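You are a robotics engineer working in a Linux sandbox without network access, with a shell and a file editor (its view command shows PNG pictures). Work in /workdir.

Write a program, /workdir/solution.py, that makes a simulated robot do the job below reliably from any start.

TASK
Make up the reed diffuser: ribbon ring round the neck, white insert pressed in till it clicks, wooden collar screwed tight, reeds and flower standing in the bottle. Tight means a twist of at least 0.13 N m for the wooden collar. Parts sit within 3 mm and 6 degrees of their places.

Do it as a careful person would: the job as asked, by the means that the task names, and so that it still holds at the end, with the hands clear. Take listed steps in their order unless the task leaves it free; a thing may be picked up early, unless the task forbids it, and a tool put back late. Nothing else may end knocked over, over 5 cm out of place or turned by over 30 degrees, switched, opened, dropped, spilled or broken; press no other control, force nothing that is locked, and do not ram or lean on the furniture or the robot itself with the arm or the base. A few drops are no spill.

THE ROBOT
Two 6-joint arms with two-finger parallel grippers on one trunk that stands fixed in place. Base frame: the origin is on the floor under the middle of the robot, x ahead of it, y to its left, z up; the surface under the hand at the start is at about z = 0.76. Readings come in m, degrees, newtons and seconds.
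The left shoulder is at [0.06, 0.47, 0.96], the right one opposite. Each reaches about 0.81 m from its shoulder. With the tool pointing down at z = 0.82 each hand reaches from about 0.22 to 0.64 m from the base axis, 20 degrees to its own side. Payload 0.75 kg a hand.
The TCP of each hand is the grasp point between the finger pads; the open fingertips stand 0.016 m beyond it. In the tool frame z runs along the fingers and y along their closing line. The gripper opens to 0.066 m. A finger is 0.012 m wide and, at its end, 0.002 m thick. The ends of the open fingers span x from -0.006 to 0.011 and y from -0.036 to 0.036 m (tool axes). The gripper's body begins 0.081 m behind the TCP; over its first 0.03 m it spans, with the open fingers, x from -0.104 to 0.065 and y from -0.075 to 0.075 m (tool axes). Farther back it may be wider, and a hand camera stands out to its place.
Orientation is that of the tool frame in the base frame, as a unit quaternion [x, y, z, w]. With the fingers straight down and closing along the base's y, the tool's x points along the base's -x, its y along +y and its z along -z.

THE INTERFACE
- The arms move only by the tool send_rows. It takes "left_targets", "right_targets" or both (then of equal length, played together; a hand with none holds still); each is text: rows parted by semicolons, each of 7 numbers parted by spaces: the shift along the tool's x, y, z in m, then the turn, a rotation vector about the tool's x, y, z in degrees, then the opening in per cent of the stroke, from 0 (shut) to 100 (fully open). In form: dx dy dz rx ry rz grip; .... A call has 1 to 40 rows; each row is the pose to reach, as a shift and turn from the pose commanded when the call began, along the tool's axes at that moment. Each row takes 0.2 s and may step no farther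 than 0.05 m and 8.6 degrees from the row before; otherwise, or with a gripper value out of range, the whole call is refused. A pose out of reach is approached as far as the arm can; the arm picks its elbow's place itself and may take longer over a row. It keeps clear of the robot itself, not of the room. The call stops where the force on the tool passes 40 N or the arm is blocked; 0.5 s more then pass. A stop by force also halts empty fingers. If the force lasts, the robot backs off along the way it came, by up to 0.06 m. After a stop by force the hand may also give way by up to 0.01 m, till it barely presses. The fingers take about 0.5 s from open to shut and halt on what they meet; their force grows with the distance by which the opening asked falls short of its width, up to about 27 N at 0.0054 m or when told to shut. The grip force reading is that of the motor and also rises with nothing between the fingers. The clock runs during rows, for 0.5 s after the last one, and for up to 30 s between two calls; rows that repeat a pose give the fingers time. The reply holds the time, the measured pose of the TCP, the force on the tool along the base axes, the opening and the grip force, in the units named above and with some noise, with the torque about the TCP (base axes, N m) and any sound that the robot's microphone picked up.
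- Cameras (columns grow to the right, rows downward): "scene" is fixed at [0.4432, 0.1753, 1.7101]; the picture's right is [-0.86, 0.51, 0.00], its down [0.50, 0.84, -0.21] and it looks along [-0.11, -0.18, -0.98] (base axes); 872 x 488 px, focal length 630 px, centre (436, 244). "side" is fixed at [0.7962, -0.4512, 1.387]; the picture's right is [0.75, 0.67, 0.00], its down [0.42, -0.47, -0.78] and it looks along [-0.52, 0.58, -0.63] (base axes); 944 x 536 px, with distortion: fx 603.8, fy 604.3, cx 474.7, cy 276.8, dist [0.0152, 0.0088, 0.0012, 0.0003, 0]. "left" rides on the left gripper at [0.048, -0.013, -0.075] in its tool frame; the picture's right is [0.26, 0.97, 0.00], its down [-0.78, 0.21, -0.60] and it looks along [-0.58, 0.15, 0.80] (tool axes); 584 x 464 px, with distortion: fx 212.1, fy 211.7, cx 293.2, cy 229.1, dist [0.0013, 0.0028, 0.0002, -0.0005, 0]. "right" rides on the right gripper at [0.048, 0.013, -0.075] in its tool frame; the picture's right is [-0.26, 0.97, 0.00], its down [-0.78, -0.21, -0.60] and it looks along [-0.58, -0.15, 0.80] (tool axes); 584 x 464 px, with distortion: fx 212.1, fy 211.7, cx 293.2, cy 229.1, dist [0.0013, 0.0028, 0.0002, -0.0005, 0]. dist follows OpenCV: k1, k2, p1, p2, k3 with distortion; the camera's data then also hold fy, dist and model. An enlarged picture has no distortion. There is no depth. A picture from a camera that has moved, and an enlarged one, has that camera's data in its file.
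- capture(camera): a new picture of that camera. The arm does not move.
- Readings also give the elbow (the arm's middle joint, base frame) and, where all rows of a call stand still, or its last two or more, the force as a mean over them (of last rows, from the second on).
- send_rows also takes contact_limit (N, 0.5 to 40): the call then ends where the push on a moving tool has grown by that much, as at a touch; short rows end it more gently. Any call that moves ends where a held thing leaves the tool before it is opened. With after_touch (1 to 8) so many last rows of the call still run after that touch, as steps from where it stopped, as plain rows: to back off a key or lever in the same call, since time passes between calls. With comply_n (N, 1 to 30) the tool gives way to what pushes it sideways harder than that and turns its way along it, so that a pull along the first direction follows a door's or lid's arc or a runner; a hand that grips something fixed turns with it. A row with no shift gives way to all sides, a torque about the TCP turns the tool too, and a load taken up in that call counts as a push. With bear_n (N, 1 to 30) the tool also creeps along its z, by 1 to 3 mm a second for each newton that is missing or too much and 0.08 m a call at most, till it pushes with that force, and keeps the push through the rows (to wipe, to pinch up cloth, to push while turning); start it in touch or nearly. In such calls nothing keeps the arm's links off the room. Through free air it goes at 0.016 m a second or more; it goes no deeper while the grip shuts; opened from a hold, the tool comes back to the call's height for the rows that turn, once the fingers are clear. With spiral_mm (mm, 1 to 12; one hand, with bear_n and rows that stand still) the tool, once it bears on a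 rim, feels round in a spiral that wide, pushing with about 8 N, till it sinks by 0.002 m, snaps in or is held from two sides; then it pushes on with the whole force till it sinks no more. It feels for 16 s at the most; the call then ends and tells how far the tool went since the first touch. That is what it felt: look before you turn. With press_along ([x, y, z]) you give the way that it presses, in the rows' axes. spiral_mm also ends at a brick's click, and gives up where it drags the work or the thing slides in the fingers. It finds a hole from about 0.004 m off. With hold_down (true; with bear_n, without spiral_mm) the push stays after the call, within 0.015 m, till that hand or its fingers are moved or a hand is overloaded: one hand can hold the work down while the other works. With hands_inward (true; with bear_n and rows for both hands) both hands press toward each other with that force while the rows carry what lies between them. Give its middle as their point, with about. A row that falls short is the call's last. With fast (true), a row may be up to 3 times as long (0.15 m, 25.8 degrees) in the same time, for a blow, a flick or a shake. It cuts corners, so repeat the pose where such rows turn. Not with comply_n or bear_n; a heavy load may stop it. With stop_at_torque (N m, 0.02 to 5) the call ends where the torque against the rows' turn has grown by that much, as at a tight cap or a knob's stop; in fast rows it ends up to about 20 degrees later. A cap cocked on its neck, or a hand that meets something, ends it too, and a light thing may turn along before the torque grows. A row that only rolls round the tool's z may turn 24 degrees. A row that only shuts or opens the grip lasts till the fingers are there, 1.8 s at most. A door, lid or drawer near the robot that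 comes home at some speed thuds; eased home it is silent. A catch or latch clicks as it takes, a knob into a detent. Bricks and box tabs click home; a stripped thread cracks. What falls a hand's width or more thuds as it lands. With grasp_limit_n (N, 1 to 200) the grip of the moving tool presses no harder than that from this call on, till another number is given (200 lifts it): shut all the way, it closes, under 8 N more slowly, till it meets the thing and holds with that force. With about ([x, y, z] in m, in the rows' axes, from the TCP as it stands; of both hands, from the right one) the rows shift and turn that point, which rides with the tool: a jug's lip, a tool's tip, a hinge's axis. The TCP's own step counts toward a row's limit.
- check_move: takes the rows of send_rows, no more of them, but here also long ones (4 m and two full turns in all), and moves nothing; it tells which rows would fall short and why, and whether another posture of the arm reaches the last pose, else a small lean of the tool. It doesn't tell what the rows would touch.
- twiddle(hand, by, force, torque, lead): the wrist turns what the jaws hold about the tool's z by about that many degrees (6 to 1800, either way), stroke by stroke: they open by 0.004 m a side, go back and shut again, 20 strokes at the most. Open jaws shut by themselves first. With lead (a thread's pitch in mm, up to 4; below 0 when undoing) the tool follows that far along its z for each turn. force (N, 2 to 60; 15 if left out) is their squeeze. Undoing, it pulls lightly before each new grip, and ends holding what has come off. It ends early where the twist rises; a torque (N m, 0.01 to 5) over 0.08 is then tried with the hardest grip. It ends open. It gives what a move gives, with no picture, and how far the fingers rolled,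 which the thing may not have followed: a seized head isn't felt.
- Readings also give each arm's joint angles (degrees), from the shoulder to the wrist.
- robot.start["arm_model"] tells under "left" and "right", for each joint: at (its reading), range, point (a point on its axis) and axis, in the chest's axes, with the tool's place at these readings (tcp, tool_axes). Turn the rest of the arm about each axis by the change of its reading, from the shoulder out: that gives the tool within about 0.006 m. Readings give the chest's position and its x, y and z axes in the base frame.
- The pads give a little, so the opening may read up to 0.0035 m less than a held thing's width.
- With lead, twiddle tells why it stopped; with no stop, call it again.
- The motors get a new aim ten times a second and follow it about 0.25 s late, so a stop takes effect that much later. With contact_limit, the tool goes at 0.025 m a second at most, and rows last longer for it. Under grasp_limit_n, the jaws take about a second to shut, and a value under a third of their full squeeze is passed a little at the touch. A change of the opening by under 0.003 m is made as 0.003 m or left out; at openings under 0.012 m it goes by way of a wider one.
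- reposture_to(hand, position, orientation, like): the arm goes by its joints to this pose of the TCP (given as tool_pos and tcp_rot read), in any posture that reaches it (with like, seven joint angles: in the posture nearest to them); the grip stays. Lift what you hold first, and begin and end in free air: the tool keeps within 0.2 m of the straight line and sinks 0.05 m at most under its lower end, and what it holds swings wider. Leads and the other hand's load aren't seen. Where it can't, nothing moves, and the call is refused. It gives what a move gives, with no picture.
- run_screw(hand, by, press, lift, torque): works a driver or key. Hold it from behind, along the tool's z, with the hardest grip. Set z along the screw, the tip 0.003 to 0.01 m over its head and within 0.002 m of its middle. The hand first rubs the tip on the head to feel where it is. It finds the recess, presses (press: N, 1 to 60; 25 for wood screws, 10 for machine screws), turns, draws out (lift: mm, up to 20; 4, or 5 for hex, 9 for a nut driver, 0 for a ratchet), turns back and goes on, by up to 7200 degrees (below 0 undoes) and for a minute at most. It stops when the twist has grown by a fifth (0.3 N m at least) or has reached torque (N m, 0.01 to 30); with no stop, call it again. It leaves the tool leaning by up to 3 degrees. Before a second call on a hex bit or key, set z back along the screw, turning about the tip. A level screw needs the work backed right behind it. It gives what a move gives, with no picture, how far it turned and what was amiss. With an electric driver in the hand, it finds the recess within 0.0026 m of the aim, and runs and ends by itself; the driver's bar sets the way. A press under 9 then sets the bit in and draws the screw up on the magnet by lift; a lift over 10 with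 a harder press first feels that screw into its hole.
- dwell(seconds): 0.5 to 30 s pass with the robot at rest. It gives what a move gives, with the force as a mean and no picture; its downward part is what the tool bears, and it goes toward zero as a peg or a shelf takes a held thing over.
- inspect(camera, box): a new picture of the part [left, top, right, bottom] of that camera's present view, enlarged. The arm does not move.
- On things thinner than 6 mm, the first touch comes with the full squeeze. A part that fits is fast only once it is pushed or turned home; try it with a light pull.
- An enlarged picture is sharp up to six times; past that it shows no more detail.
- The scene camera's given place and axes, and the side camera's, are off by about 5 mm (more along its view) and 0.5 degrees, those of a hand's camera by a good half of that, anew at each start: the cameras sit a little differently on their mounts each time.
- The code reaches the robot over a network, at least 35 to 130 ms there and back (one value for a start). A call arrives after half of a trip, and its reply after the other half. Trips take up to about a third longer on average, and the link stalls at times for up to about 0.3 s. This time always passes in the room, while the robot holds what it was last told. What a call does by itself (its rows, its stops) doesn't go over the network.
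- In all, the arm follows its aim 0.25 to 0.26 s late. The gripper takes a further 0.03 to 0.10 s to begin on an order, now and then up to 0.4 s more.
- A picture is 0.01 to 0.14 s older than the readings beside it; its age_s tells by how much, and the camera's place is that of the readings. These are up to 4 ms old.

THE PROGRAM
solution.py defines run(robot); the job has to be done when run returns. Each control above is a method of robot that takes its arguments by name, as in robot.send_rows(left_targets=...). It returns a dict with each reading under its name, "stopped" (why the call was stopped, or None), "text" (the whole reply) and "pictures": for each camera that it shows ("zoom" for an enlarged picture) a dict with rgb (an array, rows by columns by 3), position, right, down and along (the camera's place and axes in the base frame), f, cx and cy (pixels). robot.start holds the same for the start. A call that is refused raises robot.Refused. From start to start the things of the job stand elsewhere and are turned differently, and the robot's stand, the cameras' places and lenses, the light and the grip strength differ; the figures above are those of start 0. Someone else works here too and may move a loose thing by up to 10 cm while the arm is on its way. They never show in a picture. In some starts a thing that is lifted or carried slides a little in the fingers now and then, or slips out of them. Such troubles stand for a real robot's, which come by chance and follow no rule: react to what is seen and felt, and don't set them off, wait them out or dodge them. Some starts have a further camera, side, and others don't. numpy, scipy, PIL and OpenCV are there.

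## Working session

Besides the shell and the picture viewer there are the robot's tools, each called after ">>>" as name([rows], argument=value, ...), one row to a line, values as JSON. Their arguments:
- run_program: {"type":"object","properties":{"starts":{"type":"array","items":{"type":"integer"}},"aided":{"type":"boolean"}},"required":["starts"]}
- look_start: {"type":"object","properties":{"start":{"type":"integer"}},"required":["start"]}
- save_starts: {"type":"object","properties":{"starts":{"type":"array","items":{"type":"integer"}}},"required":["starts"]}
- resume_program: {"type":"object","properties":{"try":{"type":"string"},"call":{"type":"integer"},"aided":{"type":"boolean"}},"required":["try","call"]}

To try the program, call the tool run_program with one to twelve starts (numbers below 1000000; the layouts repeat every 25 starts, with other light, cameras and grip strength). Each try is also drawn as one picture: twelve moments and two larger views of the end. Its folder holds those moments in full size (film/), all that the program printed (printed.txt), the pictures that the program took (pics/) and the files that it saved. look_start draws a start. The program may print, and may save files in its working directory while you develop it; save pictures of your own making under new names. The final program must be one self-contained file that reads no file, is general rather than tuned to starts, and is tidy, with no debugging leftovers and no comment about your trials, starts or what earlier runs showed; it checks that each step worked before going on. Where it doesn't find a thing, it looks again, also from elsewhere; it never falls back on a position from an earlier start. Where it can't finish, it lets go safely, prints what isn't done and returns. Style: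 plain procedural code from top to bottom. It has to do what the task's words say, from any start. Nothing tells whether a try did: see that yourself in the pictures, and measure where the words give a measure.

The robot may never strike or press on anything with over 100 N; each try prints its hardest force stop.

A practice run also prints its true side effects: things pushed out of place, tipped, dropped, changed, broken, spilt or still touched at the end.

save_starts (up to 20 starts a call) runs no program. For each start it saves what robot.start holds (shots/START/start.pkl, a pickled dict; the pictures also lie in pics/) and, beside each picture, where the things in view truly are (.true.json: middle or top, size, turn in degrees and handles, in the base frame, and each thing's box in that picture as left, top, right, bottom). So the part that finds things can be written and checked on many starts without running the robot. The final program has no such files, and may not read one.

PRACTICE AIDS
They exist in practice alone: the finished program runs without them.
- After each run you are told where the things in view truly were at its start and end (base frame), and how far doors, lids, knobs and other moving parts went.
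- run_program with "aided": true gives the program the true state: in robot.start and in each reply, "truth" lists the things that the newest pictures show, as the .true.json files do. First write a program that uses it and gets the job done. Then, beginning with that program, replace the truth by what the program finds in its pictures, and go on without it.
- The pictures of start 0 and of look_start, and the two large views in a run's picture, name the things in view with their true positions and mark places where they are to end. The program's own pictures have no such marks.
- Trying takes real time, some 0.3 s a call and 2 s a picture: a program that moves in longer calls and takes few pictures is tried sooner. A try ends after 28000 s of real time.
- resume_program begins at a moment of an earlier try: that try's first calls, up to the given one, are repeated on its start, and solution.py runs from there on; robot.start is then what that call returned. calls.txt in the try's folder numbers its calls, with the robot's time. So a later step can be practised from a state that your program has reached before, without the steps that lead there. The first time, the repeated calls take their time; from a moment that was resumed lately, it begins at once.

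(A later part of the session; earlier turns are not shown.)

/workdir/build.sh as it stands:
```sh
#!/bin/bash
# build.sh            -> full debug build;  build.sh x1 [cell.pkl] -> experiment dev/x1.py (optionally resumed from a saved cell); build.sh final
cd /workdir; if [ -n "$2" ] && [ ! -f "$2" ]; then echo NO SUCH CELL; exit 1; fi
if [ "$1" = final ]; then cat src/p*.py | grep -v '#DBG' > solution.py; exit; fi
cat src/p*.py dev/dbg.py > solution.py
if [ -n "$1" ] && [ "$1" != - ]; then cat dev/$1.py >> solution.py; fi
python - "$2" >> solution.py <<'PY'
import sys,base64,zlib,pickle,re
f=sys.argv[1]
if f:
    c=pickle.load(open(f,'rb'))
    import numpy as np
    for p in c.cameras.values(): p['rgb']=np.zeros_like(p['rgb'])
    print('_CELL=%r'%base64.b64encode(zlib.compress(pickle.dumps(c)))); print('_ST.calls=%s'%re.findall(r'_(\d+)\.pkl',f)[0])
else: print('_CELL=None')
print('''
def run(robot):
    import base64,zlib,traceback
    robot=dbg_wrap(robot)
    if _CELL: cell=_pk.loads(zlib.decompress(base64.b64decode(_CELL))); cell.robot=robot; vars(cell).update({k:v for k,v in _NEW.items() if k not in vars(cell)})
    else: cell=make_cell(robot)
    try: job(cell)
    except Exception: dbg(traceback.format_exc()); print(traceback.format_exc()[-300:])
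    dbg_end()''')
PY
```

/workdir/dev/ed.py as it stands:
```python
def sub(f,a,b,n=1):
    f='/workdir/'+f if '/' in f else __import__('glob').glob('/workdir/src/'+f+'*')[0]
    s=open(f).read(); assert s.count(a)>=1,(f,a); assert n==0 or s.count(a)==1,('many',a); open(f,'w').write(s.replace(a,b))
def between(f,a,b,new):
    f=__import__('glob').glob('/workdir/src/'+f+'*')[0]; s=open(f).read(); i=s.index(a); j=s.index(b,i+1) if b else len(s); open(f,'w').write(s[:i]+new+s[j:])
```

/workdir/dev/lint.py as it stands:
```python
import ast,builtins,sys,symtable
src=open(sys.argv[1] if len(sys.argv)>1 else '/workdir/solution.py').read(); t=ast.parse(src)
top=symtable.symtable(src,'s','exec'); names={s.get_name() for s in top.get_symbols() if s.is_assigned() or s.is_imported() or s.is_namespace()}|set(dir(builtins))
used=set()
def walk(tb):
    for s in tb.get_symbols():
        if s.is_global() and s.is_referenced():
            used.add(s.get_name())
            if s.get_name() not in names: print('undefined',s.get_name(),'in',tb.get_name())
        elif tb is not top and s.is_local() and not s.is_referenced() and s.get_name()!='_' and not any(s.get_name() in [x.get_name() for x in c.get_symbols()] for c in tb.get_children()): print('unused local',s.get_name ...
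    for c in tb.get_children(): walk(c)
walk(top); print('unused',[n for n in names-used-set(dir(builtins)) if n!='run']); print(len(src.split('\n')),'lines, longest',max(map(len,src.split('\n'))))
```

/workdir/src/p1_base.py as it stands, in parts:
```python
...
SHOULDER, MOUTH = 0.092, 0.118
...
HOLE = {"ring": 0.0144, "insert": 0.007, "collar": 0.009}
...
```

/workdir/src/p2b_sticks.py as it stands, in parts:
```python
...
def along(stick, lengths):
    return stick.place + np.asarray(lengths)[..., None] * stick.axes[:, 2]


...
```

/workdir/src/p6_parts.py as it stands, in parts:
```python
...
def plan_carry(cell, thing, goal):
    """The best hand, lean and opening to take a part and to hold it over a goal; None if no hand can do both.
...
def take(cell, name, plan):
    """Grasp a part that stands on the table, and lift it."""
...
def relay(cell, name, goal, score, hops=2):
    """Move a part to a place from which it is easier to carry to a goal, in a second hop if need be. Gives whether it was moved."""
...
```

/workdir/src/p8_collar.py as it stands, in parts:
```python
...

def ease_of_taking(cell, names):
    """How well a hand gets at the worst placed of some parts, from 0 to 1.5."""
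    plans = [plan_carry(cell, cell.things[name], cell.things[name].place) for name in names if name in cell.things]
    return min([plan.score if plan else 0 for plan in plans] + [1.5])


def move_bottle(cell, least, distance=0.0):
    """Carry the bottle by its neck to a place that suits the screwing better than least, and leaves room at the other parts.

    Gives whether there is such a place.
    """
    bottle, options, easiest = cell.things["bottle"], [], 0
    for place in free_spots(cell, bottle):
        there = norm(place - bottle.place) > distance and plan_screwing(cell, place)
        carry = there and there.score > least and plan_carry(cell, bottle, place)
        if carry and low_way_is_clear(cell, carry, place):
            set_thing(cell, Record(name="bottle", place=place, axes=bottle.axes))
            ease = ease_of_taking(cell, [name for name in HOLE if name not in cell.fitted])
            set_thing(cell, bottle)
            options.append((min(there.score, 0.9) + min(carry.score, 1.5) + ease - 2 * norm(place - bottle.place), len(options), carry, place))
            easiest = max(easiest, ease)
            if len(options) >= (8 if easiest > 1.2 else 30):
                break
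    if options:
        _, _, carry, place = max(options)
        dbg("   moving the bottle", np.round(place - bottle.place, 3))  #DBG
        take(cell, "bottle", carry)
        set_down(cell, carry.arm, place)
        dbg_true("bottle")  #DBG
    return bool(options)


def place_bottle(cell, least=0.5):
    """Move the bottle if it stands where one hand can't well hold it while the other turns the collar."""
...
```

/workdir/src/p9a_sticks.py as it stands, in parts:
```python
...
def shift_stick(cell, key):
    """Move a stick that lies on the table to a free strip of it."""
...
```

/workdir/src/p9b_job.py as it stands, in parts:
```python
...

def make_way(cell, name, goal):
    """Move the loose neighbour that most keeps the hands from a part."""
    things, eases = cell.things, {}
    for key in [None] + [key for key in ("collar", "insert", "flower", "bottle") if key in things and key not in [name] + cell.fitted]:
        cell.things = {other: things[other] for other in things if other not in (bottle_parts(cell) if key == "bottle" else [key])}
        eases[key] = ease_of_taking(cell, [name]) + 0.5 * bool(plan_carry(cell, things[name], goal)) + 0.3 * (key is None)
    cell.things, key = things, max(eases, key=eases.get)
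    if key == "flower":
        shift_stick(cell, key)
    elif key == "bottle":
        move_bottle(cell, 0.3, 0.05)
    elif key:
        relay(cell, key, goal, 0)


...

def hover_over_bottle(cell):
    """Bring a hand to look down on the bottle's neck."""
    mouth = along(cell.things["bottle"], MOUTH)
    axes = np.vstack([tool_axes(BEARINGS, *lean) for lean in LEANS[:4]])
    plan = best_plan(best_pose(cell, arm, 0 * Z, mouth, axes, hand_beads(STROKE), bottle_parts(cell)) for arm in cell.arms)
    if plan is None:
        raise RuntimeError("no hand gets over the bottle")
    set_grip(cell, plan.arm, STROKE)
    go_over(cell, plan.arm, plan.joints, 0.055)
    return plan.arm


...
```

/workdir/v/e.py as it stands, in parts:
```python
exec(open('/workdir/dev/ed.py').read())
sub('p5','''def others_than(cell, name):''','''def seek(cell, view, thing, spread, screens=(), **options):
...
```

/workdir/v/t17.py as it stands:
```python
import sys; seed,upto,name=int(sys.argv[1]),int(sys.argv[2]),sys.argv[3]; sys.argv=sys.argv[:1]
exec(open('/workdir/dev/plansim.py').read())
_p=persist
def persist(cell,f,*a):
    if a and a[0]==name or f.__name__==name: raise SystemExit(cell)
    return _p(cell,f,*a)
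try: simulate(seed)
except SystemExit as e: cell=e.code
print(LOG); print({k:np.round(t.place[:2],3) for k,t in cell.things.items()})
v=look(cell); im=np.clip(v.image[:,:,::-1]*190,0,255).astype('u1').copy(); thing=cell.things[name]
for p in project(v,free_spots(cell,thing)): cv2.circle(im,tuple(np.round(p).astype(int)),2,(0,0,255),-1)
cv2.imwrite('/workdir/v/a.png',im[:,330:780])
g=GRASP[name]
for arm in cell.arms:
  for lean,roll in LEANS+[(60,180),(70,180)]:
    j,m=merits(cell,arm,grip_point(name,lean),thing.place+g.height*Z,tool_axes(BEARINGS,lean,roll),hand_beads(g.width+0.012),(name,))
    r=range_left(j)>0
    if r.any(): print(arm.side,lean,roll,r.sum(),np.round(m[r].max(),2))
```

View /workdir/NOTES.md

```text
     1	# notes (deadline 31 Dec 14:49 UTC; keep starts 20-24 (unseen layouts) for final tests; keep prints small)
     2	- dev/lib0.py, dev/kin.py: early dev helpers; dev/sheet.py RUN [idx] -> v/a.png contact sheet
     3	- arm = ViperX: UP=(0.0595,0.3) FORE=.3 TOOL=.1997; left mirrored on joints 1,4,6; controller IK lags if |q5|<20
     4	- joints stick-slip ~0.5deg; approach with all joints moving same way by >=2deg repeats to 0.4mm; no wrist backlash seen
     5	- true hand differs from reading by joint offsets (33mm with tool horizontal) -> needs per-start calibration
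     6	- parts: bottle 48x118, ring 40x9, insert 26x13, collar 39x24, reeds 4x190 (z .764-.954), block 110x90x34, flower 236 long head 40
     7	- physics: ring dropped from 10mm w/ 1-2mm error falls onto neck fine (seat bottom z=.8515). insert 1mm off -> catches rim, pivots in fingers; released cocked it tips over. spiral with free bottle fails (bottle rocks along)
     8	- contact_limit=4 gives false stops from friction. after a stop commanded pose = projection of measured pos on the row's line
     9	- dev/aid.py aided helpers (cat dev/lib0.py dev/kin.py dev/aid.py dev/eN.py); run 009 call 35 = ring placed; run 010 call 58 = insert hovering
    10	- built-in self-collision avoidance does NOT keep grippers apart (run 014) -> own planner must
    11	- calibration (dev/c2.py): joint offsets (sd 2deg, up to 6) + mount (2mm,0.3deg) + base tilt (0.5deg) + sag fits to 0.5-0.8mm. far low-res fits have depth bias 1-3%
    12	- idea: align laterally with wrist joints only (readings feedback), plunge with SHOULDER only (no lateral stick-slip)
    13	- run 015: single-row joint strokes (back 2deg, return) repeat 0.3mm; shoulder-only plunge straight to 0.2mm; wrist wanders 0.15deg between calls; reposture_to works (absolute cmd)
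    14	- real code: src/p1..p5; ./build.sh xN [runs/NNN/cell_tag_CALL.pkl] builds experiment dev/xN.py (def job(cell)); resume_program at CALL. out.txt + views.pkl in run dir. ./build.sh final strips #DBG
    15	- run 016 call 43 = start 0 calibrated (cell_ready_43.pkl)
    16	- bottle outline now uses -GREEN channel (0.05mm residuals). run 018 call 87 ring placed (cell_ring_87); run 019 call 103 insert held, 134 insert over mouth, 143 insert cocked 19deg
    17	- held insert is in shadow (either-polarity edges). insert model r=13 gives +2.5% depth bias -> real ~13.25. arm wanders +-0.7mm between shoulder-only moves
    18	- side view (run 023): plug dia 20.1, bore 20.45 (0.2 radial clearance!), flange dia 26 w/ 0.5 chamfer, h 12.7. run 022 call 141 hover: true offset 0.75mm toward camera, height 5.3
    19	- run 024 call 125 collar on neck (no insert), 025/143 turned 240deg, 026/147 regripped. collar seats ~280deg after set-on; free bottle turns along at ~0.1 Nm with bear_n=15. after bear_n the command stays BELOW -> hand sinks 5mm on opening. knocking/moving bottle is NOT listed as side effect
    20	- run 027: hard press on free bottle -> arm skates outward 30mm, tilts bottle. => HOLDER needed for press + tighten. gripper profile measured (run 028)
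    21	- run 029 call 115: right holds bottle, left holds insert (parked). spiral with holder: insert pivots 36deg -> NO. plan: free bottle, tilt 12deg, tip 0.4-2.4mm below rim, wrist sweep drags bottle, then descend
    22	- arm creeps viscously (tau~20s, 0.3mm/s) toward equilibrium lag (shoulder ~1.08deg); smooth to 0.1mm in dwell; shoulder strokes sd 1.2mm in z; jumps 3-9mm when bias >0.85deg
    23	- run 035: TILT-IN WORKS (settle -> rest trail, creep with shoulder bias .42deg, rim touch, dip .9, sweep, creep to -2.6, open only 3.5mm -> insert falls to 1mm above home). 035/200 cell_in_200 = insert in (unclicked), left lifted. opening wide at once leaned the bottle 4deg
    24	- run 037/038: joint commands look quantised (~0.09deg), elbow/wrist jump ~1mm at random -> 8.5deg tilt + rim touch only ~40%. NEW PLAN: tilt 15deg (self-centring), dip 2.5mm, waist sweep tips bottle ~3deg, upright with waist+wrist only (sinks by itself), open 4mm
    25	- runs 039-041: hook+upright at 15deg works even with 2.3mm across error (2/3); loaded contact before sweep -> pivots. long rests make joints jolt (stiction ages) -> go FAST, no creep. load fit est. is ~1.5mm too far along sight (start 0). 040/413 cell_in = insert in, unclicked
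    26	- run 043: integral press (aim+=0.7*(goal-q), goal 3mm under contact) with holder -> 'heard: snap' at ~22N, tip drops 0.9mm, insert centre z .874
    27	- run 044: same press on FREE bottle is stable up to 37N (no holder needed). 044/462 cell_off_462 = insert snapped, left lifted
    28	- runs 045-047: free bottle screwing: P~8N keeps bottle still; seat at rel(bottle-collar yaw)~260 (315 at set-on => 305deg); pads slip axially at ~15N -> fingertips rest on ring; => HOLDER for final tightening only. q6 lag ~8deg/Nm. release after `lower` contact sinks hand 16mm (ease first!). line_up in contact knocked bottle over -> keep clearance + abort on divergence. 046/549 cell_turned = collar nearly seated, left gripping
    29	- DESIGN: sticks (reeds+flower): grip 178mm above tip with tool leaning 45-90; OTHER hand observes from 2 viewpoints (25-35cm away, zoom) & triangulates stick + collar; insert, release with 30-35mm drop (fingers stay above other reeds). bottle moved early (by neck, low carry) only if its place is not good for holder+screw
    30	- run 048: CORRECTION collar is NOT seated at rel 310 (355deg after set-on); press raises thread friction; running torque ~0.05. line_up sometimes swings +-9mm tangentially (cause unknown)
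    31	- run 049: collar still running at 511deg (049/699 cell_turned, holder on). run 050: line_up swings = CONTACT (elbow correction sinks tool 13mm) -> full strokes must keep hover height
    32	- run 051: seat ~690deg after set-on (collar bottom z .863), slope .007Nm/deg; running Tz .04+-.025 lag .3; at 0.22Nm lag 1.4. replays are not exactly deterministic
    33	- run 052: hard stop exactly 720deg after set-on (Tz .25 just before); pads slip at ~.37Nm (no crack), sustained slip squirts collar out & tips bottle 4deg. => stop at Tz~.22. shoulder lag = 10N/deg is better force measure than F reading
    34	- DESIGN sticks: line_up above reed tops, then shoulder-only lower; stick tilt 2.5deg (top outward) at entry -> 10deg at end
    35	- holder: roll 180 only, enter from ABOVE (go_over+lower), forearm r .036, real reeds; hands gap ~7mm ok. avoid built-in stops while gripping (command:=measured -> sags 10mm). screw by own 10deg/3deg steps till Tz>=.26
    36	- (ctx7) src now p1..p8 near-final w/o sticks/flow; dev/x30.py runs steps, marks cell_sN (N steps done) for resume
    37	- run 054: start 1 OK through collar. insert stalls = flank on rim (across err) / wedge limit ~4mm till rel tilt<5 / fingertip on rim; flower may roll by itself; ring can catch rim & cock -> mid-way check
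    38	- run 056: sticks (p9a) worked first time on start 1 resume (054/372). dev/x31.py = sticks only; dev/t9.py = stick plans (flower None in layout 8, weak 6)
    39	- run 057 (x32 = full flow p9b_job, marks cell_sN / cell_tN at troubles): starts 2,10 whole job OK; 4 collar not tight (z .880); 7 bottle knocked over in hold_bottle. flower grip blocked by block in layouts 8 (6 weak)
    40	- 059: flower tip can stall on insert's top ledge (3 reeds in hole) -> pushing on topples bottle. -> feel_down + retries with offsets. 061: stretched arm (elbow<40) has +-4mm stick-slip in z
    41	- (ctx9) 065/066: pull_off of cocked insert works with slow 5N closing; tight grips, make_way, shift_stick, head_stays_up, variety added (src backup old/src_063 = before)
    42	- (ctx10) 067_13: reed bound in hole & lifted the block (sideways drift of straight-line draw) -> draw with shoulder only + check block. ring squeezed out when 4mm off centre -> re-line-up
    43	- 071: FINAL build unaided 17,18 OK (old/final_071.py). reed draw = advance 19mm + block_stays (scene cam / watcher)
    44	- (ctx11) block outline = BROWN channel (shadow-proof); draw_off along ring axis; caught_on_rim 2-stage; wider opening for lying sticks
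    45	- (ctx12) camera mount measured from own fingertips (sight_fingers; 0.1mm repeatable); mouth height kept near median; lower before feel_down (friction reversal gave false blocks)
    46	
```

```bash
cd /workdir && timeout 200 python v/t17.py 9 3 ring 2>&1 | tail -30; ls runs/079_start59/pics | head -5; ls runs/079_start59 | head -30
```

```text
['TboL0:2.0']
{'ring': array([0.245, 0.031]), 'flower': array([ 0.265, -0.234]), 'insert': array([0.375, 0.061]), 'collar': array([0.262, 0.186]), 'block': array([ 0.37 , -0.108]), 0: array([ 0.333, -0.081]), 1: array([ 0.382, -0.064]), 2: array([ 0.357, -0.153]), 'bag': array([0.631, 0.192]), 'bottle': array([0.307, 0.061])}
left 0 0 22 0.12
left 10 0 22 -0.17
left 10 180 23 -0.07
left 20 0 22 -0.03
left 20 180 24 -0.03
left 30 180 20 -0.46
left 40 180 15 -1.3
left 50 180 16 -1.34
left 30 0 18 -0.34
left 40 0 15 -1.25
left 50 0 14 -1.34
left 60 180 14 -2.06
left 70 180 14 -3.78
right 0 0 22 0.12
right 10 0 22 -0.17
right 10 180 23 -0.07
right 20 0 20 -0.03
right 20 180 19 -0.03
right 30 180 14 -0.46
right 40 180 11 -1.05
right 50 180 13 -1.34
right 30 0 14 -0.34
right 40 0 11 -1.16
right 50 0 13 -1.34
right 60 180 12 -2.06
right 70 180 10 -3.78
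000_left.json
000_left.png
000_right.json
000_right.png
000_scene.json
calls.txt
cell_s1_50.pkl
cell_s2_82.pkl
cell_t10_445.pkl
cell_t1_101.pkl
cell_t2_138.pkl
cell_t3_174.pkl
cell_t4_213.pkl
cell_t5_256.pkl
cell_t6_292.pkl
cell_t7_330.pkl
cell_t8_367.pkl
cell_t9_405.pkl
film
film.png
out.txt
pics
printed.txt
solution.py
views.pkl
```

View /workdir/v/a.png

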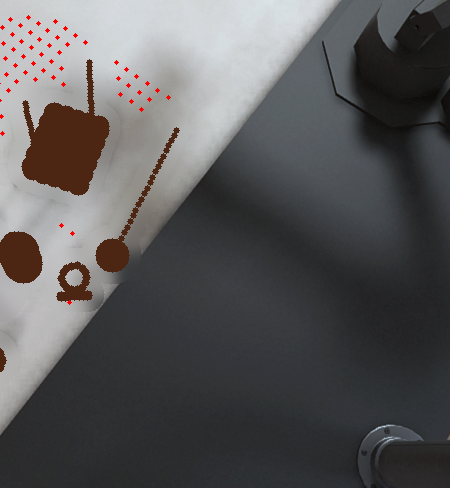

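View /workdir/runs/079_start59/pics/000_scene.png

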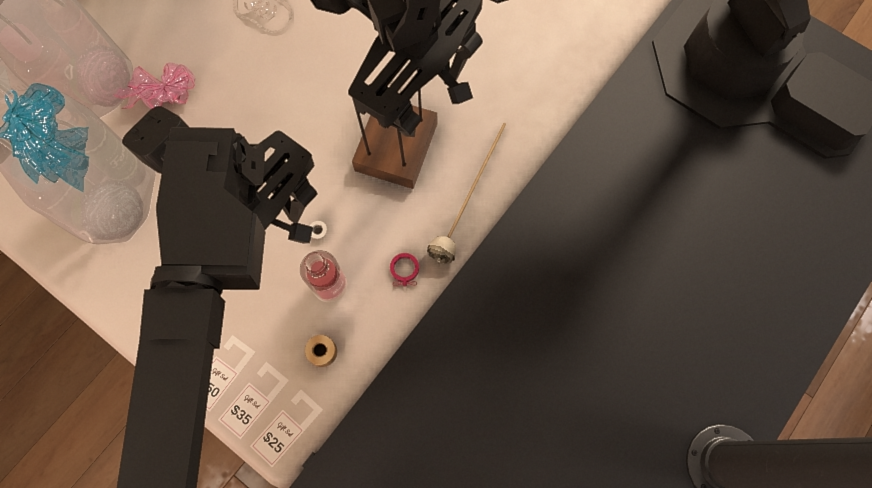

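```bash
cd /workdir && cp -r src old/src_081 && grep -n "ease_of_taking" src/*.py && python - <<'E'
exec(open('/workdir/dev/ed.py').read())
between('p8','def ease_of_taking','def move_bottle','''def ease_of_taking(cell, name, without=()):
    """How well a hand would get at a part if some of its neighbours were gone, from 0 to 1.5."""
    things, gone = cell.things, {*without, *cell.fitted * ("bottle" in without)} - {name}
    cell.things = {key: thing for key, thing in things.items() if key not in gone}
    plan = plan_carry(cell, things[name], things[name].place)
    cell.things = things
    return min(plan.score, 1.5) if plan else 0


''')
sub('p8','''            ease = ease_of_taking(cell, [name for name in HOLE if name not in cell.fitted])
''','''            names = [name for name in HOLE if name in cell.things and name not in cell.fitted]
            ease = min((ease_of_taking(cell, name) or 0.6 * ease_of_taking(cell, name, names + ["flower"]) for name in names), default=1.5)
''')
between('p9b','def make_way','def hover_over_bottle','''def make_way(cell, name):
    """Move the loose neighbour that most keeps the hands from a part, alone or together with others. Gives whether one was moved."""
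    keys = [key for key in ("collar", "insert", "flower", "bottle") if key in cell.things and key not in [name] + cell.fitted]
    now, alone = ease_of_taking(cell, name), ease_of_taking(cell, name, keys)
    gains = {key: ease_of_taking(cell, name, [key]) - now + alone - ease_of_taking(cell, name, set(keys) - {key}) for key in keys}
    key = max(keys, key=lambda key: gains[key] + cell.variety * cell.random.random())
    if gains[key] < 0.3:
        return False
    if key == "flower":
        return shift_stick(cell, key)
    return move_bottle(cell, 0.3, 0.05) if key == "bottle" else relay(cell, key, along(cell.things["bottle"], MOUTH), 0)


def fetch(cell, name):
    """Get a part into a hand that can hold it over the bottle, by way of the other hand if need be."""
    def plan_now():
        return plan_carry(cell, cell.things[name], along(cell.things["bottle"], MOUTH))

    place_bottle(cell, 0)
    for _ in range(3):
        if ease_of_taking(cell, name) > 1.15 + cell.variety or not make_way(cell, name):
            break
    plan = plan_now()
    if plan is None or plan.score < 1.15:
        relay(cell, name, along(cell.things["bottle"], MOUTH), plan.score if plan else 0)
        plan = plan_now()
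    if plan is None:
        raise RuntimeError(f"no hand can bring the {name} to the bottle")
    take(cell, name, plan)


''')
E
cat src/p9a_sticks.py
```

```text
src/p8_collar.py:58:def ease_of_taking(cell, names):
src/p8_collar.py:75:            ease = ease_of_taking(cell, [name for name in HOLE if name not in cell.fitted])
src/p9b_job.py:10:        eases[key] = ease_of_taking(cell, [name]) + 0.5 * bool(plan_carry(cell, things[name], goal)) + 0.3 * (key is None)
src/p9b_job.py:26:    if ease_of_taking(cell, [name]) < 1.15 or cell.variety > 0.15:


# ---------------------------------------------------------------- the reeds and the flower

# Heights of a stick's tip over the standing sticks, over the hole and in it, and of the fingers when they let go.
OVER_STICKS, OVER_HOLE, IN_HOLE, LET_GO = 0.210, 0.145, 0.122, 0.218
# How far from its tip a stick is held, from the best to the worst: for the bottle, and just to move it.
HIGH_GRIPS, ANY_GRIPS = (0.178, 0.184, 0.168), (0.178, 0.160, 0.140, 0.120, 0.100, 0.080)
# The tool's leans and rolls against a stick, from the best to the worst.
FROM_THE_SIDE = [(70, 180), (55, 180), (85, 180), (40, 180)]
FROM_ABOVE = [(90, 180), (90, 0), (80, 180), (80, 0), (105, 180), (105, 0), (120, 180), (120, 0)]


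def gripped_at(load):
    return -load.place @ load.axes[:, 2]


def plan_entry(cell, arm, load):
    """How a hand can lower a stick into the bottle on the shoulder's arc, which leans it outward as it sinks."""
    hole = along(cell.things["bottle"], IN_HOLE)
    descent = RAISE * np.degrees((IN_HOLE + gripped_at(load) - LET_GO) / norm(hole - arm.shoulder))
    axes = turn(2, np.arange(0, 360, 7.5)) @ turn(1, 180) @ swing(load.axes[:, 2], -Z)
    waist = np.nan_to_num(joints_for(arm, hole - axes @ load.place, axes)[:, 0]) * arm.mirror[0]
    axes = spin(np.radians(4) * turn(2, waist)[..., 1]) @ axes
    joints = joints_for(arm, hole - axes @ load.place, axes)
    plan = best_pose(cell, arm, 0 * Z, *links(arm, joints - descent)[2:], hand_beads(STROKE), ("reeds",))
    if plan.score > 0:
        plan.joints = plan.joints + descent
        plan.axes = links(arm, plan.joints)[3]
        plan.up = plan.axes @ load.axes[:, 2]
    return plan


def plan_stick(cell, key, grips=HIGH_GRIPS):
    """The best hand and way to take a stick, from the side if it stands and from above if it lies; None if there is none."""
    stick, plans = cell.things[key], []
    lies = stick.axes[2, 2] < 0.7
    for order, length in enumerate(grips if lies else grips[:1]):
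        place, opening = along(stick, length), 0.015 if lies else 0.026
        point = (FINGERTIP - min(0.012, place[2] - TABLE - 0.0005)) * Z
        for rank, (lean, roll) in enumerate(FROM_ABOVE if lies else FROM_THE_SIDE):
            axes = stick.axes @ tool_axes(np.arange(0, 360, 7.5), lean, roll)
            downward = (axes[:, 2, 2] < 0) & (np.abs(axes[:, 2, 1]) < (0.5 if stick.name == "flower" else 0.14))
            load = Record(place=point - length * stick.axes[:, 2] @ axes[0], axes=axes[0].T @ stick.axes)
            for arm in cell.arms:
                plan = best_pose(cell, arm, point, place, axes, hand_beads(opening), (key,), downward | (not lies))
                if plan.score > 0 and grips is HIGH_GRIPS:
                    plan.score = min(plan.score, plan_entry(cell, arm, load).score)
                plan.score -= 0.05 * rank + 0.05 * order
                plan.key, plan.length, plan.opening = key, length, opening
                plans.append(plan)
        if any(plan.score > 1.4 for plan in plans):
            break
    return best_plan(plans)


def fit_block(cell, view, rise):
    found = cell.things["block"]
    for reach in (0.012, 0.004):
        found = refit(cell, view, found, reach=reach, slack=(0.01, 0.01, rise), lean=1.0)
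    dbg("   block", round(found.match, 2), found.count, np.round((found.place - cell.things["block"].place) * 1000, 1))  #DBG
    return found


def look_at_stick(cell, arm, key):
    """Measure where a stick lies, or the block in which it stands, with a hand's camera."""
    stick = cell.things[key]
    if key in BARE:
        found = refit_stick(look(cell, arm), stick, 0.015)
    else:
        view = look(cell, arm, cell.things["block"].place, 0.11)
        found = fit_block(cell, view, 0.003)
        sure = found.good and found.count >= (30 if norm(found.place - cell.things["block"].place) < 0.005 else 70)
        found = sure and Record(full=found.full, **vars(on_table(view, found)))
    if not found:
        raise RuntimeError(f"the {stick.name} isn't where it was")
    set_thing(cell, found)
    dbg("   seen", key, np.round((along(cell.things[key], 0.178) - along(stick, 0.178)) * 1000, 1))  #DBG


def block_stays(cell, arm):
    """Whether the block is still on the table, as the scene camera sees it, or else the hand that has no reed."""
    block, watcher = cell.things["block"], other_arm(cell, arm)
    corners = block.place + np.array([[x, y, 1] for x in (-0.5, 0.5) for y in (-0.5, 0.5)]) * BLOCK @ block.axes.T
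    for looker, edges in ((None, 80), (watcher, 45), (watcher, 25)):
        if looker:
            set_grip(cell, watcher, STROKE)
            travel(cell, watcher, vantages(cell, watcher, corners, arm_now(arm))[0], margin=0.04)
        found = fit_block(cell, look(cell, looker, block.place, 0.11), 0.02)
        if found.good and found.count >= edges:
            return found.place[2] < TABLE + 0.008
    return False


def draw_reed(cell, arm):
    """Draw a reed straight up, nearly out of its hole. If it binds there and the light block comes along, put both back."""
    place, axes = tool_pose(arm)
    advance(cell, arm, 0 * Z, place + 0.019 * Z, axes)
    stays = block_stays(cell, arm)
    dbg_true("block")  #DBG
    if not stays:
        advance(cell, arm, 0 * Z, place, axes)
        set_grip(cell, arm, 0.026)
        arm.load = None
        raise RuntimeError("the reed sticks in the block")


def take_stick(cell, plan):
    """Grasp a stick near its top, and lift it."""
    arm, key = plan.arm, plan.key
    dbg("take", key, arm.side, np.round(plan.joints), round(angle_between(plan.axes[:, 2], -Z)), round(plan.score, 2), plan.length)  #DBG
    set_grip(cell, arm, STROKE)
    go_over(cell, arm, plan.joints, 0.07)
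    before = cell.things[key]
    look_at_stick(cell, arm, key)
    stick = cell.things[key]
    place, axes = along(stick, plan.length), swing(before.axes[:, 2], stick.axes[:, 2]) @ plan.axes
    roomy = merits(cell, arm, plan.point, place, axes[None], hand_beads(0.028), (key,))[1][0] > 0.2
    set_grip(cell, arm, 0.028 if roomy else plan.opening)
    line_up(cell, arm, plan.point, place, axes, 0.0015)
    short = lower(cell, arm, plan.point, place[2], 0.001)
    dbg("   at stick", roomy, np.round((point_now(arm, plan.point) - place) @ axes * 1000, 1))  #DBG
    if short > 0.005:
        raise RuntimeError(f"the hand doesn't get down to the {stick.name}")
    set_grip(cell, arm, 0, 15)
    hold(arm, stick)
    arm.load.place[1] -= along(arm.load, plan.length)[1]
    dbg("   opening", arm.opening)  #DBG
    if not holding(arm):
        raise RuntimeError(f"the hand missed the {stick.name}")
    if key not in BARE:
        draw_reed(cell, arm)
        cell.things["block"].full.remove(key)
    del cell.things[key]
    (lift_clear if key in BARE else lift)(cell, arm, 0.06)


def vantages(cell, arm, points, avoid):
    """Two postures from which a hand's camera looks down on an upright row of points, from unlike sides.

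    The best backdrop is the cloth, and the worst the robot's black trunk.
    """
    random, tries, middle = cell.random, 6000, points.mean(axis=0)
    bearing = heading(middle - arm.shoulder) + random.uniform(-80, 80, tries)
    sight = turn(2, bearing)[..., 0] * random.uniform(0.12, 0.28, (tries, 1)) - Z * random.uniform(0.1, 0.26, (tries, 1))
    axes = tool_axes(bearing + random.uniform(-40, 40, tries), random.uniform(0, 90, tries), random.uniform(0, 360, tries))
    joints = joints_for(arm, middle - sight - axes @ arm.mount[0], axes)
    facing = angle_between(axes @ arm.mount[1][:, 2], sight) < 35
    joints = joints[facing & (range_left(joints) > 4) & (np.abs(joints[:, 3]) < 100)][:500]
    gaps = clearance(arm, joints, hand_beads(arm.opening), np.vstack([obstacles(cell, arm), avoid]))
    able, corner = [], table_grid()[0, 0]
    for posture, gap in zip(joints[gaps > 0.035], gaps[gaps > 0.035]):
        pose = links(arm, posture)[2:]
        view = lens(cell, arm, pose)
        screens = np.vstack([placed(finger_beads(arm.opening) + [0, 0, 0, 0.004], *pose), avoid])
        beyond = at_height(view, points, TABLE) - corner
        backdrop = sample(cell.cloth, beyond[:, 1::-1] / GRID, outside=0.3) - 0.7 * (beyond[:, 0] < 0.03)
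        plain = backdrop * ~behind(view.eye, 3 * points - 2 * view.eye, screens)
        shown = np.mean((~behind(view.eye, points, screens) & in_view(view, project(view, points), 25)) * (0.55 + 0.45 * plain))
        able.append((posture, view.eye - middle, 2 * shown + 5 * min(gap, 0.06) - norm(view.eye - middle)))
    if len(able) < 2:
        raise RuntimeError(f"the {arm.side} hand finds no place to watch from")
    joints, eyes, merit = [np.array(column) for column in zip(*able)]
    apart = np.abs(np.sin(np.radians(heading(eyes)[:, None] - heading(eyes))))
    score = merit[:, None] + merit + 2 * np.minimum(apart, 0.8) - 0.002 * np.abs(joints[:, None] - joints).max(axis=2)
    pair = np.unravel_index(np.argmax(score), score.shape)
    dbg("   vantages", len(able), np.round(merit[list(pair)], 2), round(apart[pair], 2), np.round(eyes[list(pair)], 2).tolist())  #DBG
    return list(joints[list(pair)])


def watch_stick(cell, arm, lengths, reach):
    """Find a stretch of the stick in a hand with the other hand's camera, gauged by the collar.

    Gives the normal and the offset of the plane through the camera in which the stick lies.
    """
    ends, collar = along(carried(arm), lengths), cell.things["collar"]
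    for spare in (reach, 0.1):
        view = look(cell, other_arm(cell, arm), np.vstack([ends, collar.place]), 0.02 + spare)
        found = seek(cell, view, collar, 0.010, slack=(0.004, 0.004, 0.002), lean=1.0)
        if found.match < 0.4:
            raise RuntimeError("the bottle isn't where it was")
        shift, sight = along(collar, 0.015) - along(found, 0.015), unit(along(found, 0.015) - view.eye)
        view.eye = view.eye + shift - sight * (shift @ sight)
        seen = trace(view, arm.load.name, *ends, spare, min(spare, 0.02))
        dbg("   watch", round(found.match, 2), np.round(shift * 1000, 1), round(seen.match, 2))  #DBG
        if seen.match > 0.42:
            normal = unit(np.cross(seen.a - view.eye, seen.b - view.eye))
            return np.r_[normal, normal @ view.eye]
    raise RuntimeError(f"the {arm.load.name} has slipped in the fingers")


def measure_stick(cell, arm, postures, reach):
    """Measure how a hand holds its stick, from two postures of the other hand. Gives by how many degrees it has swung."""
    stick, planes = carried(arm), []
    lengths = [max(TABLE + OVER_HOLE - 0.01 - stick.place[2], 0), gripped_at(arm.load) - 0.012]
    postures.reverse()
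    for joints in postures:
        if norm(other_arm(cell, arm).aim - joints) > 1:
            travel(cell, other_arm(cell, arm), joints, margin=0.04)
        planes.append(watch_stick(cell, arm, lengths, reach))
    planes, way = np.array(planes), stick.axes[:, 2]
    low, top = [np.linalg.solve(np.vstack([planes[:, :3], way]), np.r_[planes[:, 3], end @ way]) for end in along(stick, lengths)]
    dbg("   stick", np.round((np.array([low, top]) - along(stick, lengths)) * 1000, 1).tolist())  #DBG
    hold(arm, stick_at(stick.name, top - lengths[1] * unit(top - low), top))
    return angle_between(top - low, way)


def right_in_hole(cell, arm, hole, lean):
    """Turn a stick about the hole with the wrist alone, till it leans by so many degrees and its tip is off the wall."""
    before = carried(arm)
    up = np.radians(lean) * unit(before.axes[:2, 2])

    def misfit(change):
        stick = carried(arm, links(arm, joints + np.r_[0, 0, 0, change])[2:])
        off = along(stick, (hole - stick.place)[2] / stick.axes[2, 2]) - hole
        return np.r_[off[:2] / 0.0007, (stick.axes[:2, 2] - up) / 0.03, (stick.place - before.place)[2] / 0.004, change / 10]

    for share in (0.5, 0.8):
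        joints = exact_joints(arm)
        follow(cell, arm, list(line(arm.aim, arm.aim + share * np.r_[0, 0, 0, least_squares(misfit, np.zeros(3)).x], 5)[1:]))
        joints = exact_joints(arm)  #DBG
        dbg("   righted", np.round(misfit(np.zeros(3))[:5] * [0.7, 0.7, 1.7, 1.7, 4], 1))  #DBG


def aim_stick(cell, arm, plan, postures, target):
    """Bring a stick's tip over the collar so that it sinks onto a target. Gives whether it is well aimed."""
    def miss():
        return point_at(arm, landing(arm, exact_joints(arm), arm.load.place, target[2]), arm.load.place) - target

    line_up(cell, arm, arm.load.place, target, swing(plan.axes @ arm.load.axes[:, 2], plan.up) @ plan.axes, 0.001, skew=2)
    lower(cell, arm, arm.load.place, carried(arm).place[2] - 0.008, 0.003)
    if not feel_down(cell, arm, arm.load.place, TABLE + OVER_HOLE, 0.012):
        return False
    measure_stick(cell, arm, postures, 0.012)
    dbg("   miss", np.round(miss() * 1000, 1))  #DBG
    for _ in range(4):
        if 0.0012 < norm(miss()) < 0.008:
            wrist_turn(cell, arm, arm.load.place, 0 * Z, -0.7 * miss())
            dbg("   nudged", np.round(miss() * 1000, 1))  #DBG
    return norm(miss()) < 0.003


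def sink_stick(cell, arm, postures, hole):
    """Feel a stick through the hole and on down. Gives whether it went in; its tip may land on the insert or on other sticks."""
    if not feel_down(cell, arm, arm.load.place, TABLE + 0.1, 0.003):
        return False
    measure_stick(cell, arm, postures, 0.012)
    dbg("   through", np.round((along(carried(arm), (hole - carried(arm).place)[2]) - hole) * 1000, 1))  #DBG
    return norm(along(carried(arm), (hole - carried(arm).place)[2]) - hole) < HOLE["collar"] \
        and feel_down(cell, arm, arm.load.place, TABLE + LET_GO - gripped_at(arm.load), 0.005)


def views_from(cell, arm, postures, place):
    """Enlarged views of a place from each of some postures."""
    views = []
    postures.reverse()
    for joints in postures:
        if norm(arm.aim - joints) > 1:
            travel(cell, arm, joints, margin=0.04)
        views.append(look(cell, arm, place, 0.06))
    return views


def head_stays_up(cell, arm, postures):
    """Open the hand on the flower's stem. Gives whether its head stays up, as the other hand sees it before and after."""
    watcher, head, squares, sums = other_arm(cell, arm), along(carried(arm), STEM + HEAD / 2), 0, 0
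    views = views_from(cell, watcher, postures, head)
    set_grip(cell, arm, STROKE)
    send(cell, arm, [arm.aim] * 5)
    for before, after in zip(views[::-1], views_from(cell, watcher, postures, head)):
        half = int(0.014 * before.focal[0] / norm(head - before.eye))
        patch = cv2.getRectSubPix(before.image, (2 * half + 1,) * 2, project(before, head).tolist())
        _, match, _, corner = cv2.minMaxLoc(cv2.matchTemplate(after.image, patch, cv2.TM_CCOEFF_NORMED))
        dbg("   head match", round(match, 2))  #DBG
        if match < 0.75:
            return False
        sight = ray(after, np.array(corner) + half)
        across = np.eye(3) - np.outer(sight, sight)
        squares, sums = squares + across, sums + across @ after.eye
    dbg("   head moved", np.round((np.linalg.solve(squares, sums) - head) * 1000, 1))  #DBG
    return np.linalg.solve(squares, sums)[2] > head[2] - 0.010


def let_stick_go(cell, arm):
    set_grip(cell, arm, STROKE if arm.load.name == "flower" else 0.03)
    arm.load = None
    slide(cell, arm, 0.015 * Z - 0.07 * tool_pose(arm)[1][:, 2])


def stand_in_bottle(cell, arm):
    """Lower the stick in a hand through the collar's hole, watched by the other hand, and let go."""
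    name, watcher, hole = arm.load.name, other_arm(cell, arm), along(cell.things["bottle"], IN_HOLE)
    plan = plan_entry(cell, arm, arm.load)
    if plan.score < 0:
        raise RuntimeError(f"the hand can't hold the {name} over the bottle")
    dbg("entry", name, arm.side, np.round(plan.joints), round(plan.score, 2))  #DBG
    park(cell, watcher)
    set_grip(cell, watcher, STROKE)
    travel(cell, arm, landing(arm, plan.joints, arm.load.place, TABLE + OVER_STICKS + 0.02), pace=0.7)
    centres, radii = arm_beads(arm, plan.joints + np.array([[-9], [0], [10]]) * RAISE, hand_beads(0.01))
    postures = vantages(cell, watcher, line(hole, hole + 0.22 * Z, 12), beads(centres.reshape(-1, 3), np.tile(radii, 3)))
    # The hole is freest on the side from which the standing reeds lean away.
    for bearing in (180, 135, 225, 180, 90, 270, 0):
        if measure_stick(cell, arm, postures, 0.04) > 10 or not holding(arm):
            raise RuntimeError(f"the {name} has slipped in the fingers")
        if aim_stick(cell, arm, plan, postures, hole + 0.0025 * turn(2, bearing) @ cell.lean) and sink_stick(cell, arm, postures, hole):
            break
        dbg_stick(cell, arm, "blocked")  #DBG
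        lift(cell, arm, TABLE + OVER_STICKS - carried(arm).place[2])
    else:
        raise RuntimeError(f"the {name} doesn't go into the bottle")
    right_in_hole(cell, arm, hole, 7 if name == "reed" else 0)
    dbg_stick(cell, arm, "in")  #DBG
    if name == "flower" and head_stays_up(cell, arm, postures):
        set_grip(cell, arm, 0, 8)
        raise RuntimeError("the flower has jammed between the reeds")
    cell.lean = unit(carried(arm).axes[:, 2] * [1, 1, 0])
    let_stick_go(cell, arm)
    cell.fitted.append("reeds" if name == "reed" else name)
    set_thing(cell, cell.things["bottle"])
    dbg_stick(cell, arm, "free")  #DBG
    park(cell, watcher)


def lay_down(cell, arm):
    """Lay the stick in a hand on a free strip of the table, if there is one."""
    spots, way, length = free_spots(cell, carried(arm)), arm.load.axes[:, 2], gripped_at(arm.load)
    axes, grip = tool_axes(BEARINGS, 0) @ swing(way, np.sign(way[0]) * X), along(arm.load, length)
    for place in spots:
        strips = place + (axes @ way)[:, None] * (np.linspace(0.02, 0.21, 5) - length)[:, None]
        free = norm(strips[:, :, None] - spots).min(axis=2).max(axis=1) < 0.018
        plan = free.any() and best_pose(cell, arm, grip, place + 0.022 * Z, axes, hand_beads(0.03), allowed=free)
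        if plan and plan.score > 1.5:
            name = arm.load.name
            go_over(cell, arm, plan.joints, 0.05)
            line_up(cell, arm, grip, place + 0.022 * Z, plan.axes, 0.005, skew=3)
            lower(cell, arm, grip, TABLE + (0.02 if name == "flower" else 0.014), 0.003)
            set_grip(cell, arm, 0.02)
            cell.things[name], arm.load = carried(arm), None
            lift(cell, arm, 0.06)
            search(cell, [name])
            return


def shift_stick(cell, key):
    """Move a stick that lies on the table to a free strip of it."""
    plan = plan_stick(cell, key, ANY_GRIPS)
    if plan is None:
        raise RuntimeError(f"no hand gets at the {key}")
    take_stick(cell, plan)
    lay_down(cell, plan.arm)


def put_stick(cell, name):
    """Stand a reed or the flower in the bottle. One that lies too near another thing is moved first."""
    for moved in (False, True):
        if holder_of(cell, name) is None:
            plan = best_plan([plan_stick(cell, key) for key, thing in cell.things.items() if thing.name == name])
            if name in cell.things and not moved and (plan is None or plan.score < 1.1):
                shift_stick(cell, name)
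            elif plan is None:
                raise RuntimeError(f"no hand can bring the {name} to the bottle")
            else:
                take_stick(cell, plan)
    stand_in_bottle(cell, holder_of(cell, name))
```

```bash
cd /workdir && python - <<'E'
exec(open('/workdir/dev/ed.py').read())
sub('p9b','''    if key == "flower":
        return shift_stick(cell, key)
    return move''','''    if key == "flower":
        shift_stick(cell, key)
        return True
    return move''')
E
(timeout 400 python dev/plansim.py - 9 29 49 69 89 | cut -c1-400 > v/ps_a.txt &) ; timeout 400 python dev/plansim.py - 109 129 149 169 189 | cut -c1-400; sleep 20; cat v/ps_a.txt
```

```text
109 16s TboL0:2.0 (ring>0.27,0.08) TriL0:1.9 TinL10:1.9 P0:2.0 (collar>0.37,0.19) TcoL0:2.0 S1.0 T0R:1.9 T1R:1.9 T2R:1.9 TflL:1.8
129 25s TboL0:2.0 TflR:1.8 TriL10:1.6 TinL10:1.8 P0:2.0 (collar>0.32,0.15) TcoL0:2.0 S0.9 T0R:1.9 T1R:1.9 T2R:1.9 (flower>0.28,-0.09) TflR:1.8
149 37s TboL0:2.0 (bottle>0.49,0.17) TboL0:2.0 TflR:1.8 TriL10:1.9 TinL0:2.0 P0:2.0 (collar>0.35,0.18) TcoL0:2.0 S1.0 T0R:1.9 T1R:1.9 T2R:1.9 TflR:1.8
169 24s TboL0:2.0 TflR:1.8 TriL10:1.8 (insert>0.36,-0.02) TinR20:1.7 TinL0:2.0 P0:2.0 (collar>0.34,0.24) TcoL0:2.0 S1.0 T0L:1.9 T1L:1.9 T2L:1.8 TflR:1.8
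189 19s TboL0:2.0 TflR:1.8 TriL10:1.7 (insert>0.43,0.07) TinL10:1.7 P0:2.0 TcoL0:2.0 S1.0 T0L:1.9 T1L:1.9 T2L:1.8 (flower>0.24,0.00) TflR:1.8
9 26s TboL0:2.0 TflR:1.8 TriL20:1.8 (insert>0.45,0.01) TinL10:2.0 P0:2.0 TboL0:2.0 (collar>0.30,0.17) TcoL0:2.0 S1.0 T0L:1.9 T1L:1.9 T2R:1.8 TflR:1.8
29 25s TboL0:2.0 TflR:1.8 TriL20:1.8 (bottle>0.51,0.11) (insert>0.35,0.09) TinL10:1.3 P0:1.5 TcoL10:1.7 S0.5 T0L:1.8 T1L:1.8 T2L:1.8 TflR:1.8
49 22s TboL0:2.0 (ring>0.33,0.04) TinL0:1.6 TriL10:1.9 (insert>0.42,0.20) TinL0:2.0 P0:2.0 TcoL0:2.0 S1.0 T0R:1.9 T1R:1.9 T2R:1.9 TflL:1.8
69 20s TboL0:2.0 TflR:1.8 TriL10:1.7 TinL0:2.0 P0:2.0 (collar>0.30,0.12) TcoL0:2.0 S1.0 T0R:1.9 T1R:1.9 T2R:1.9 (flower>0.23,-0.02) TflR:1.8
89 22s TboL0:2.0 TflR:1.8 TriL20:1.8 TinL10:1.9 (bottle>0.40,0.07) P0:2.0 (collar>0.23,0.14) TcoL0:1.9 S0.7 T0L:1.9 T1L:1.9 T2R:1.8 TflR:1.8
```

```bash
cd /workdir; ./build.sh final; python dev/lint.py | grep -E "undefined|unused \["; ./build.sh x32; wc -l solution.py; cat dev/x32.py; (nohup timeout 2400 python dev/plansim.py 200 260 > v/ps_b.txt 2>&1 &)
```

```text
unused []
2793 solution.py
def job(cell):
    for k,step in enumerate(STEPS):
        if k<getattr(cell,'stage',0): continue
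        dbg('STEP',step[0]); cell.stage=k
        if not persist(cell,*step[1:]):
            print('FAILED',step[0]); break
        cell.stage=k+1; dbg_mark(cell,'s%d'%(k+1))
    let_go(cell)
    print('end',_ST.t,_ST.calls)
```

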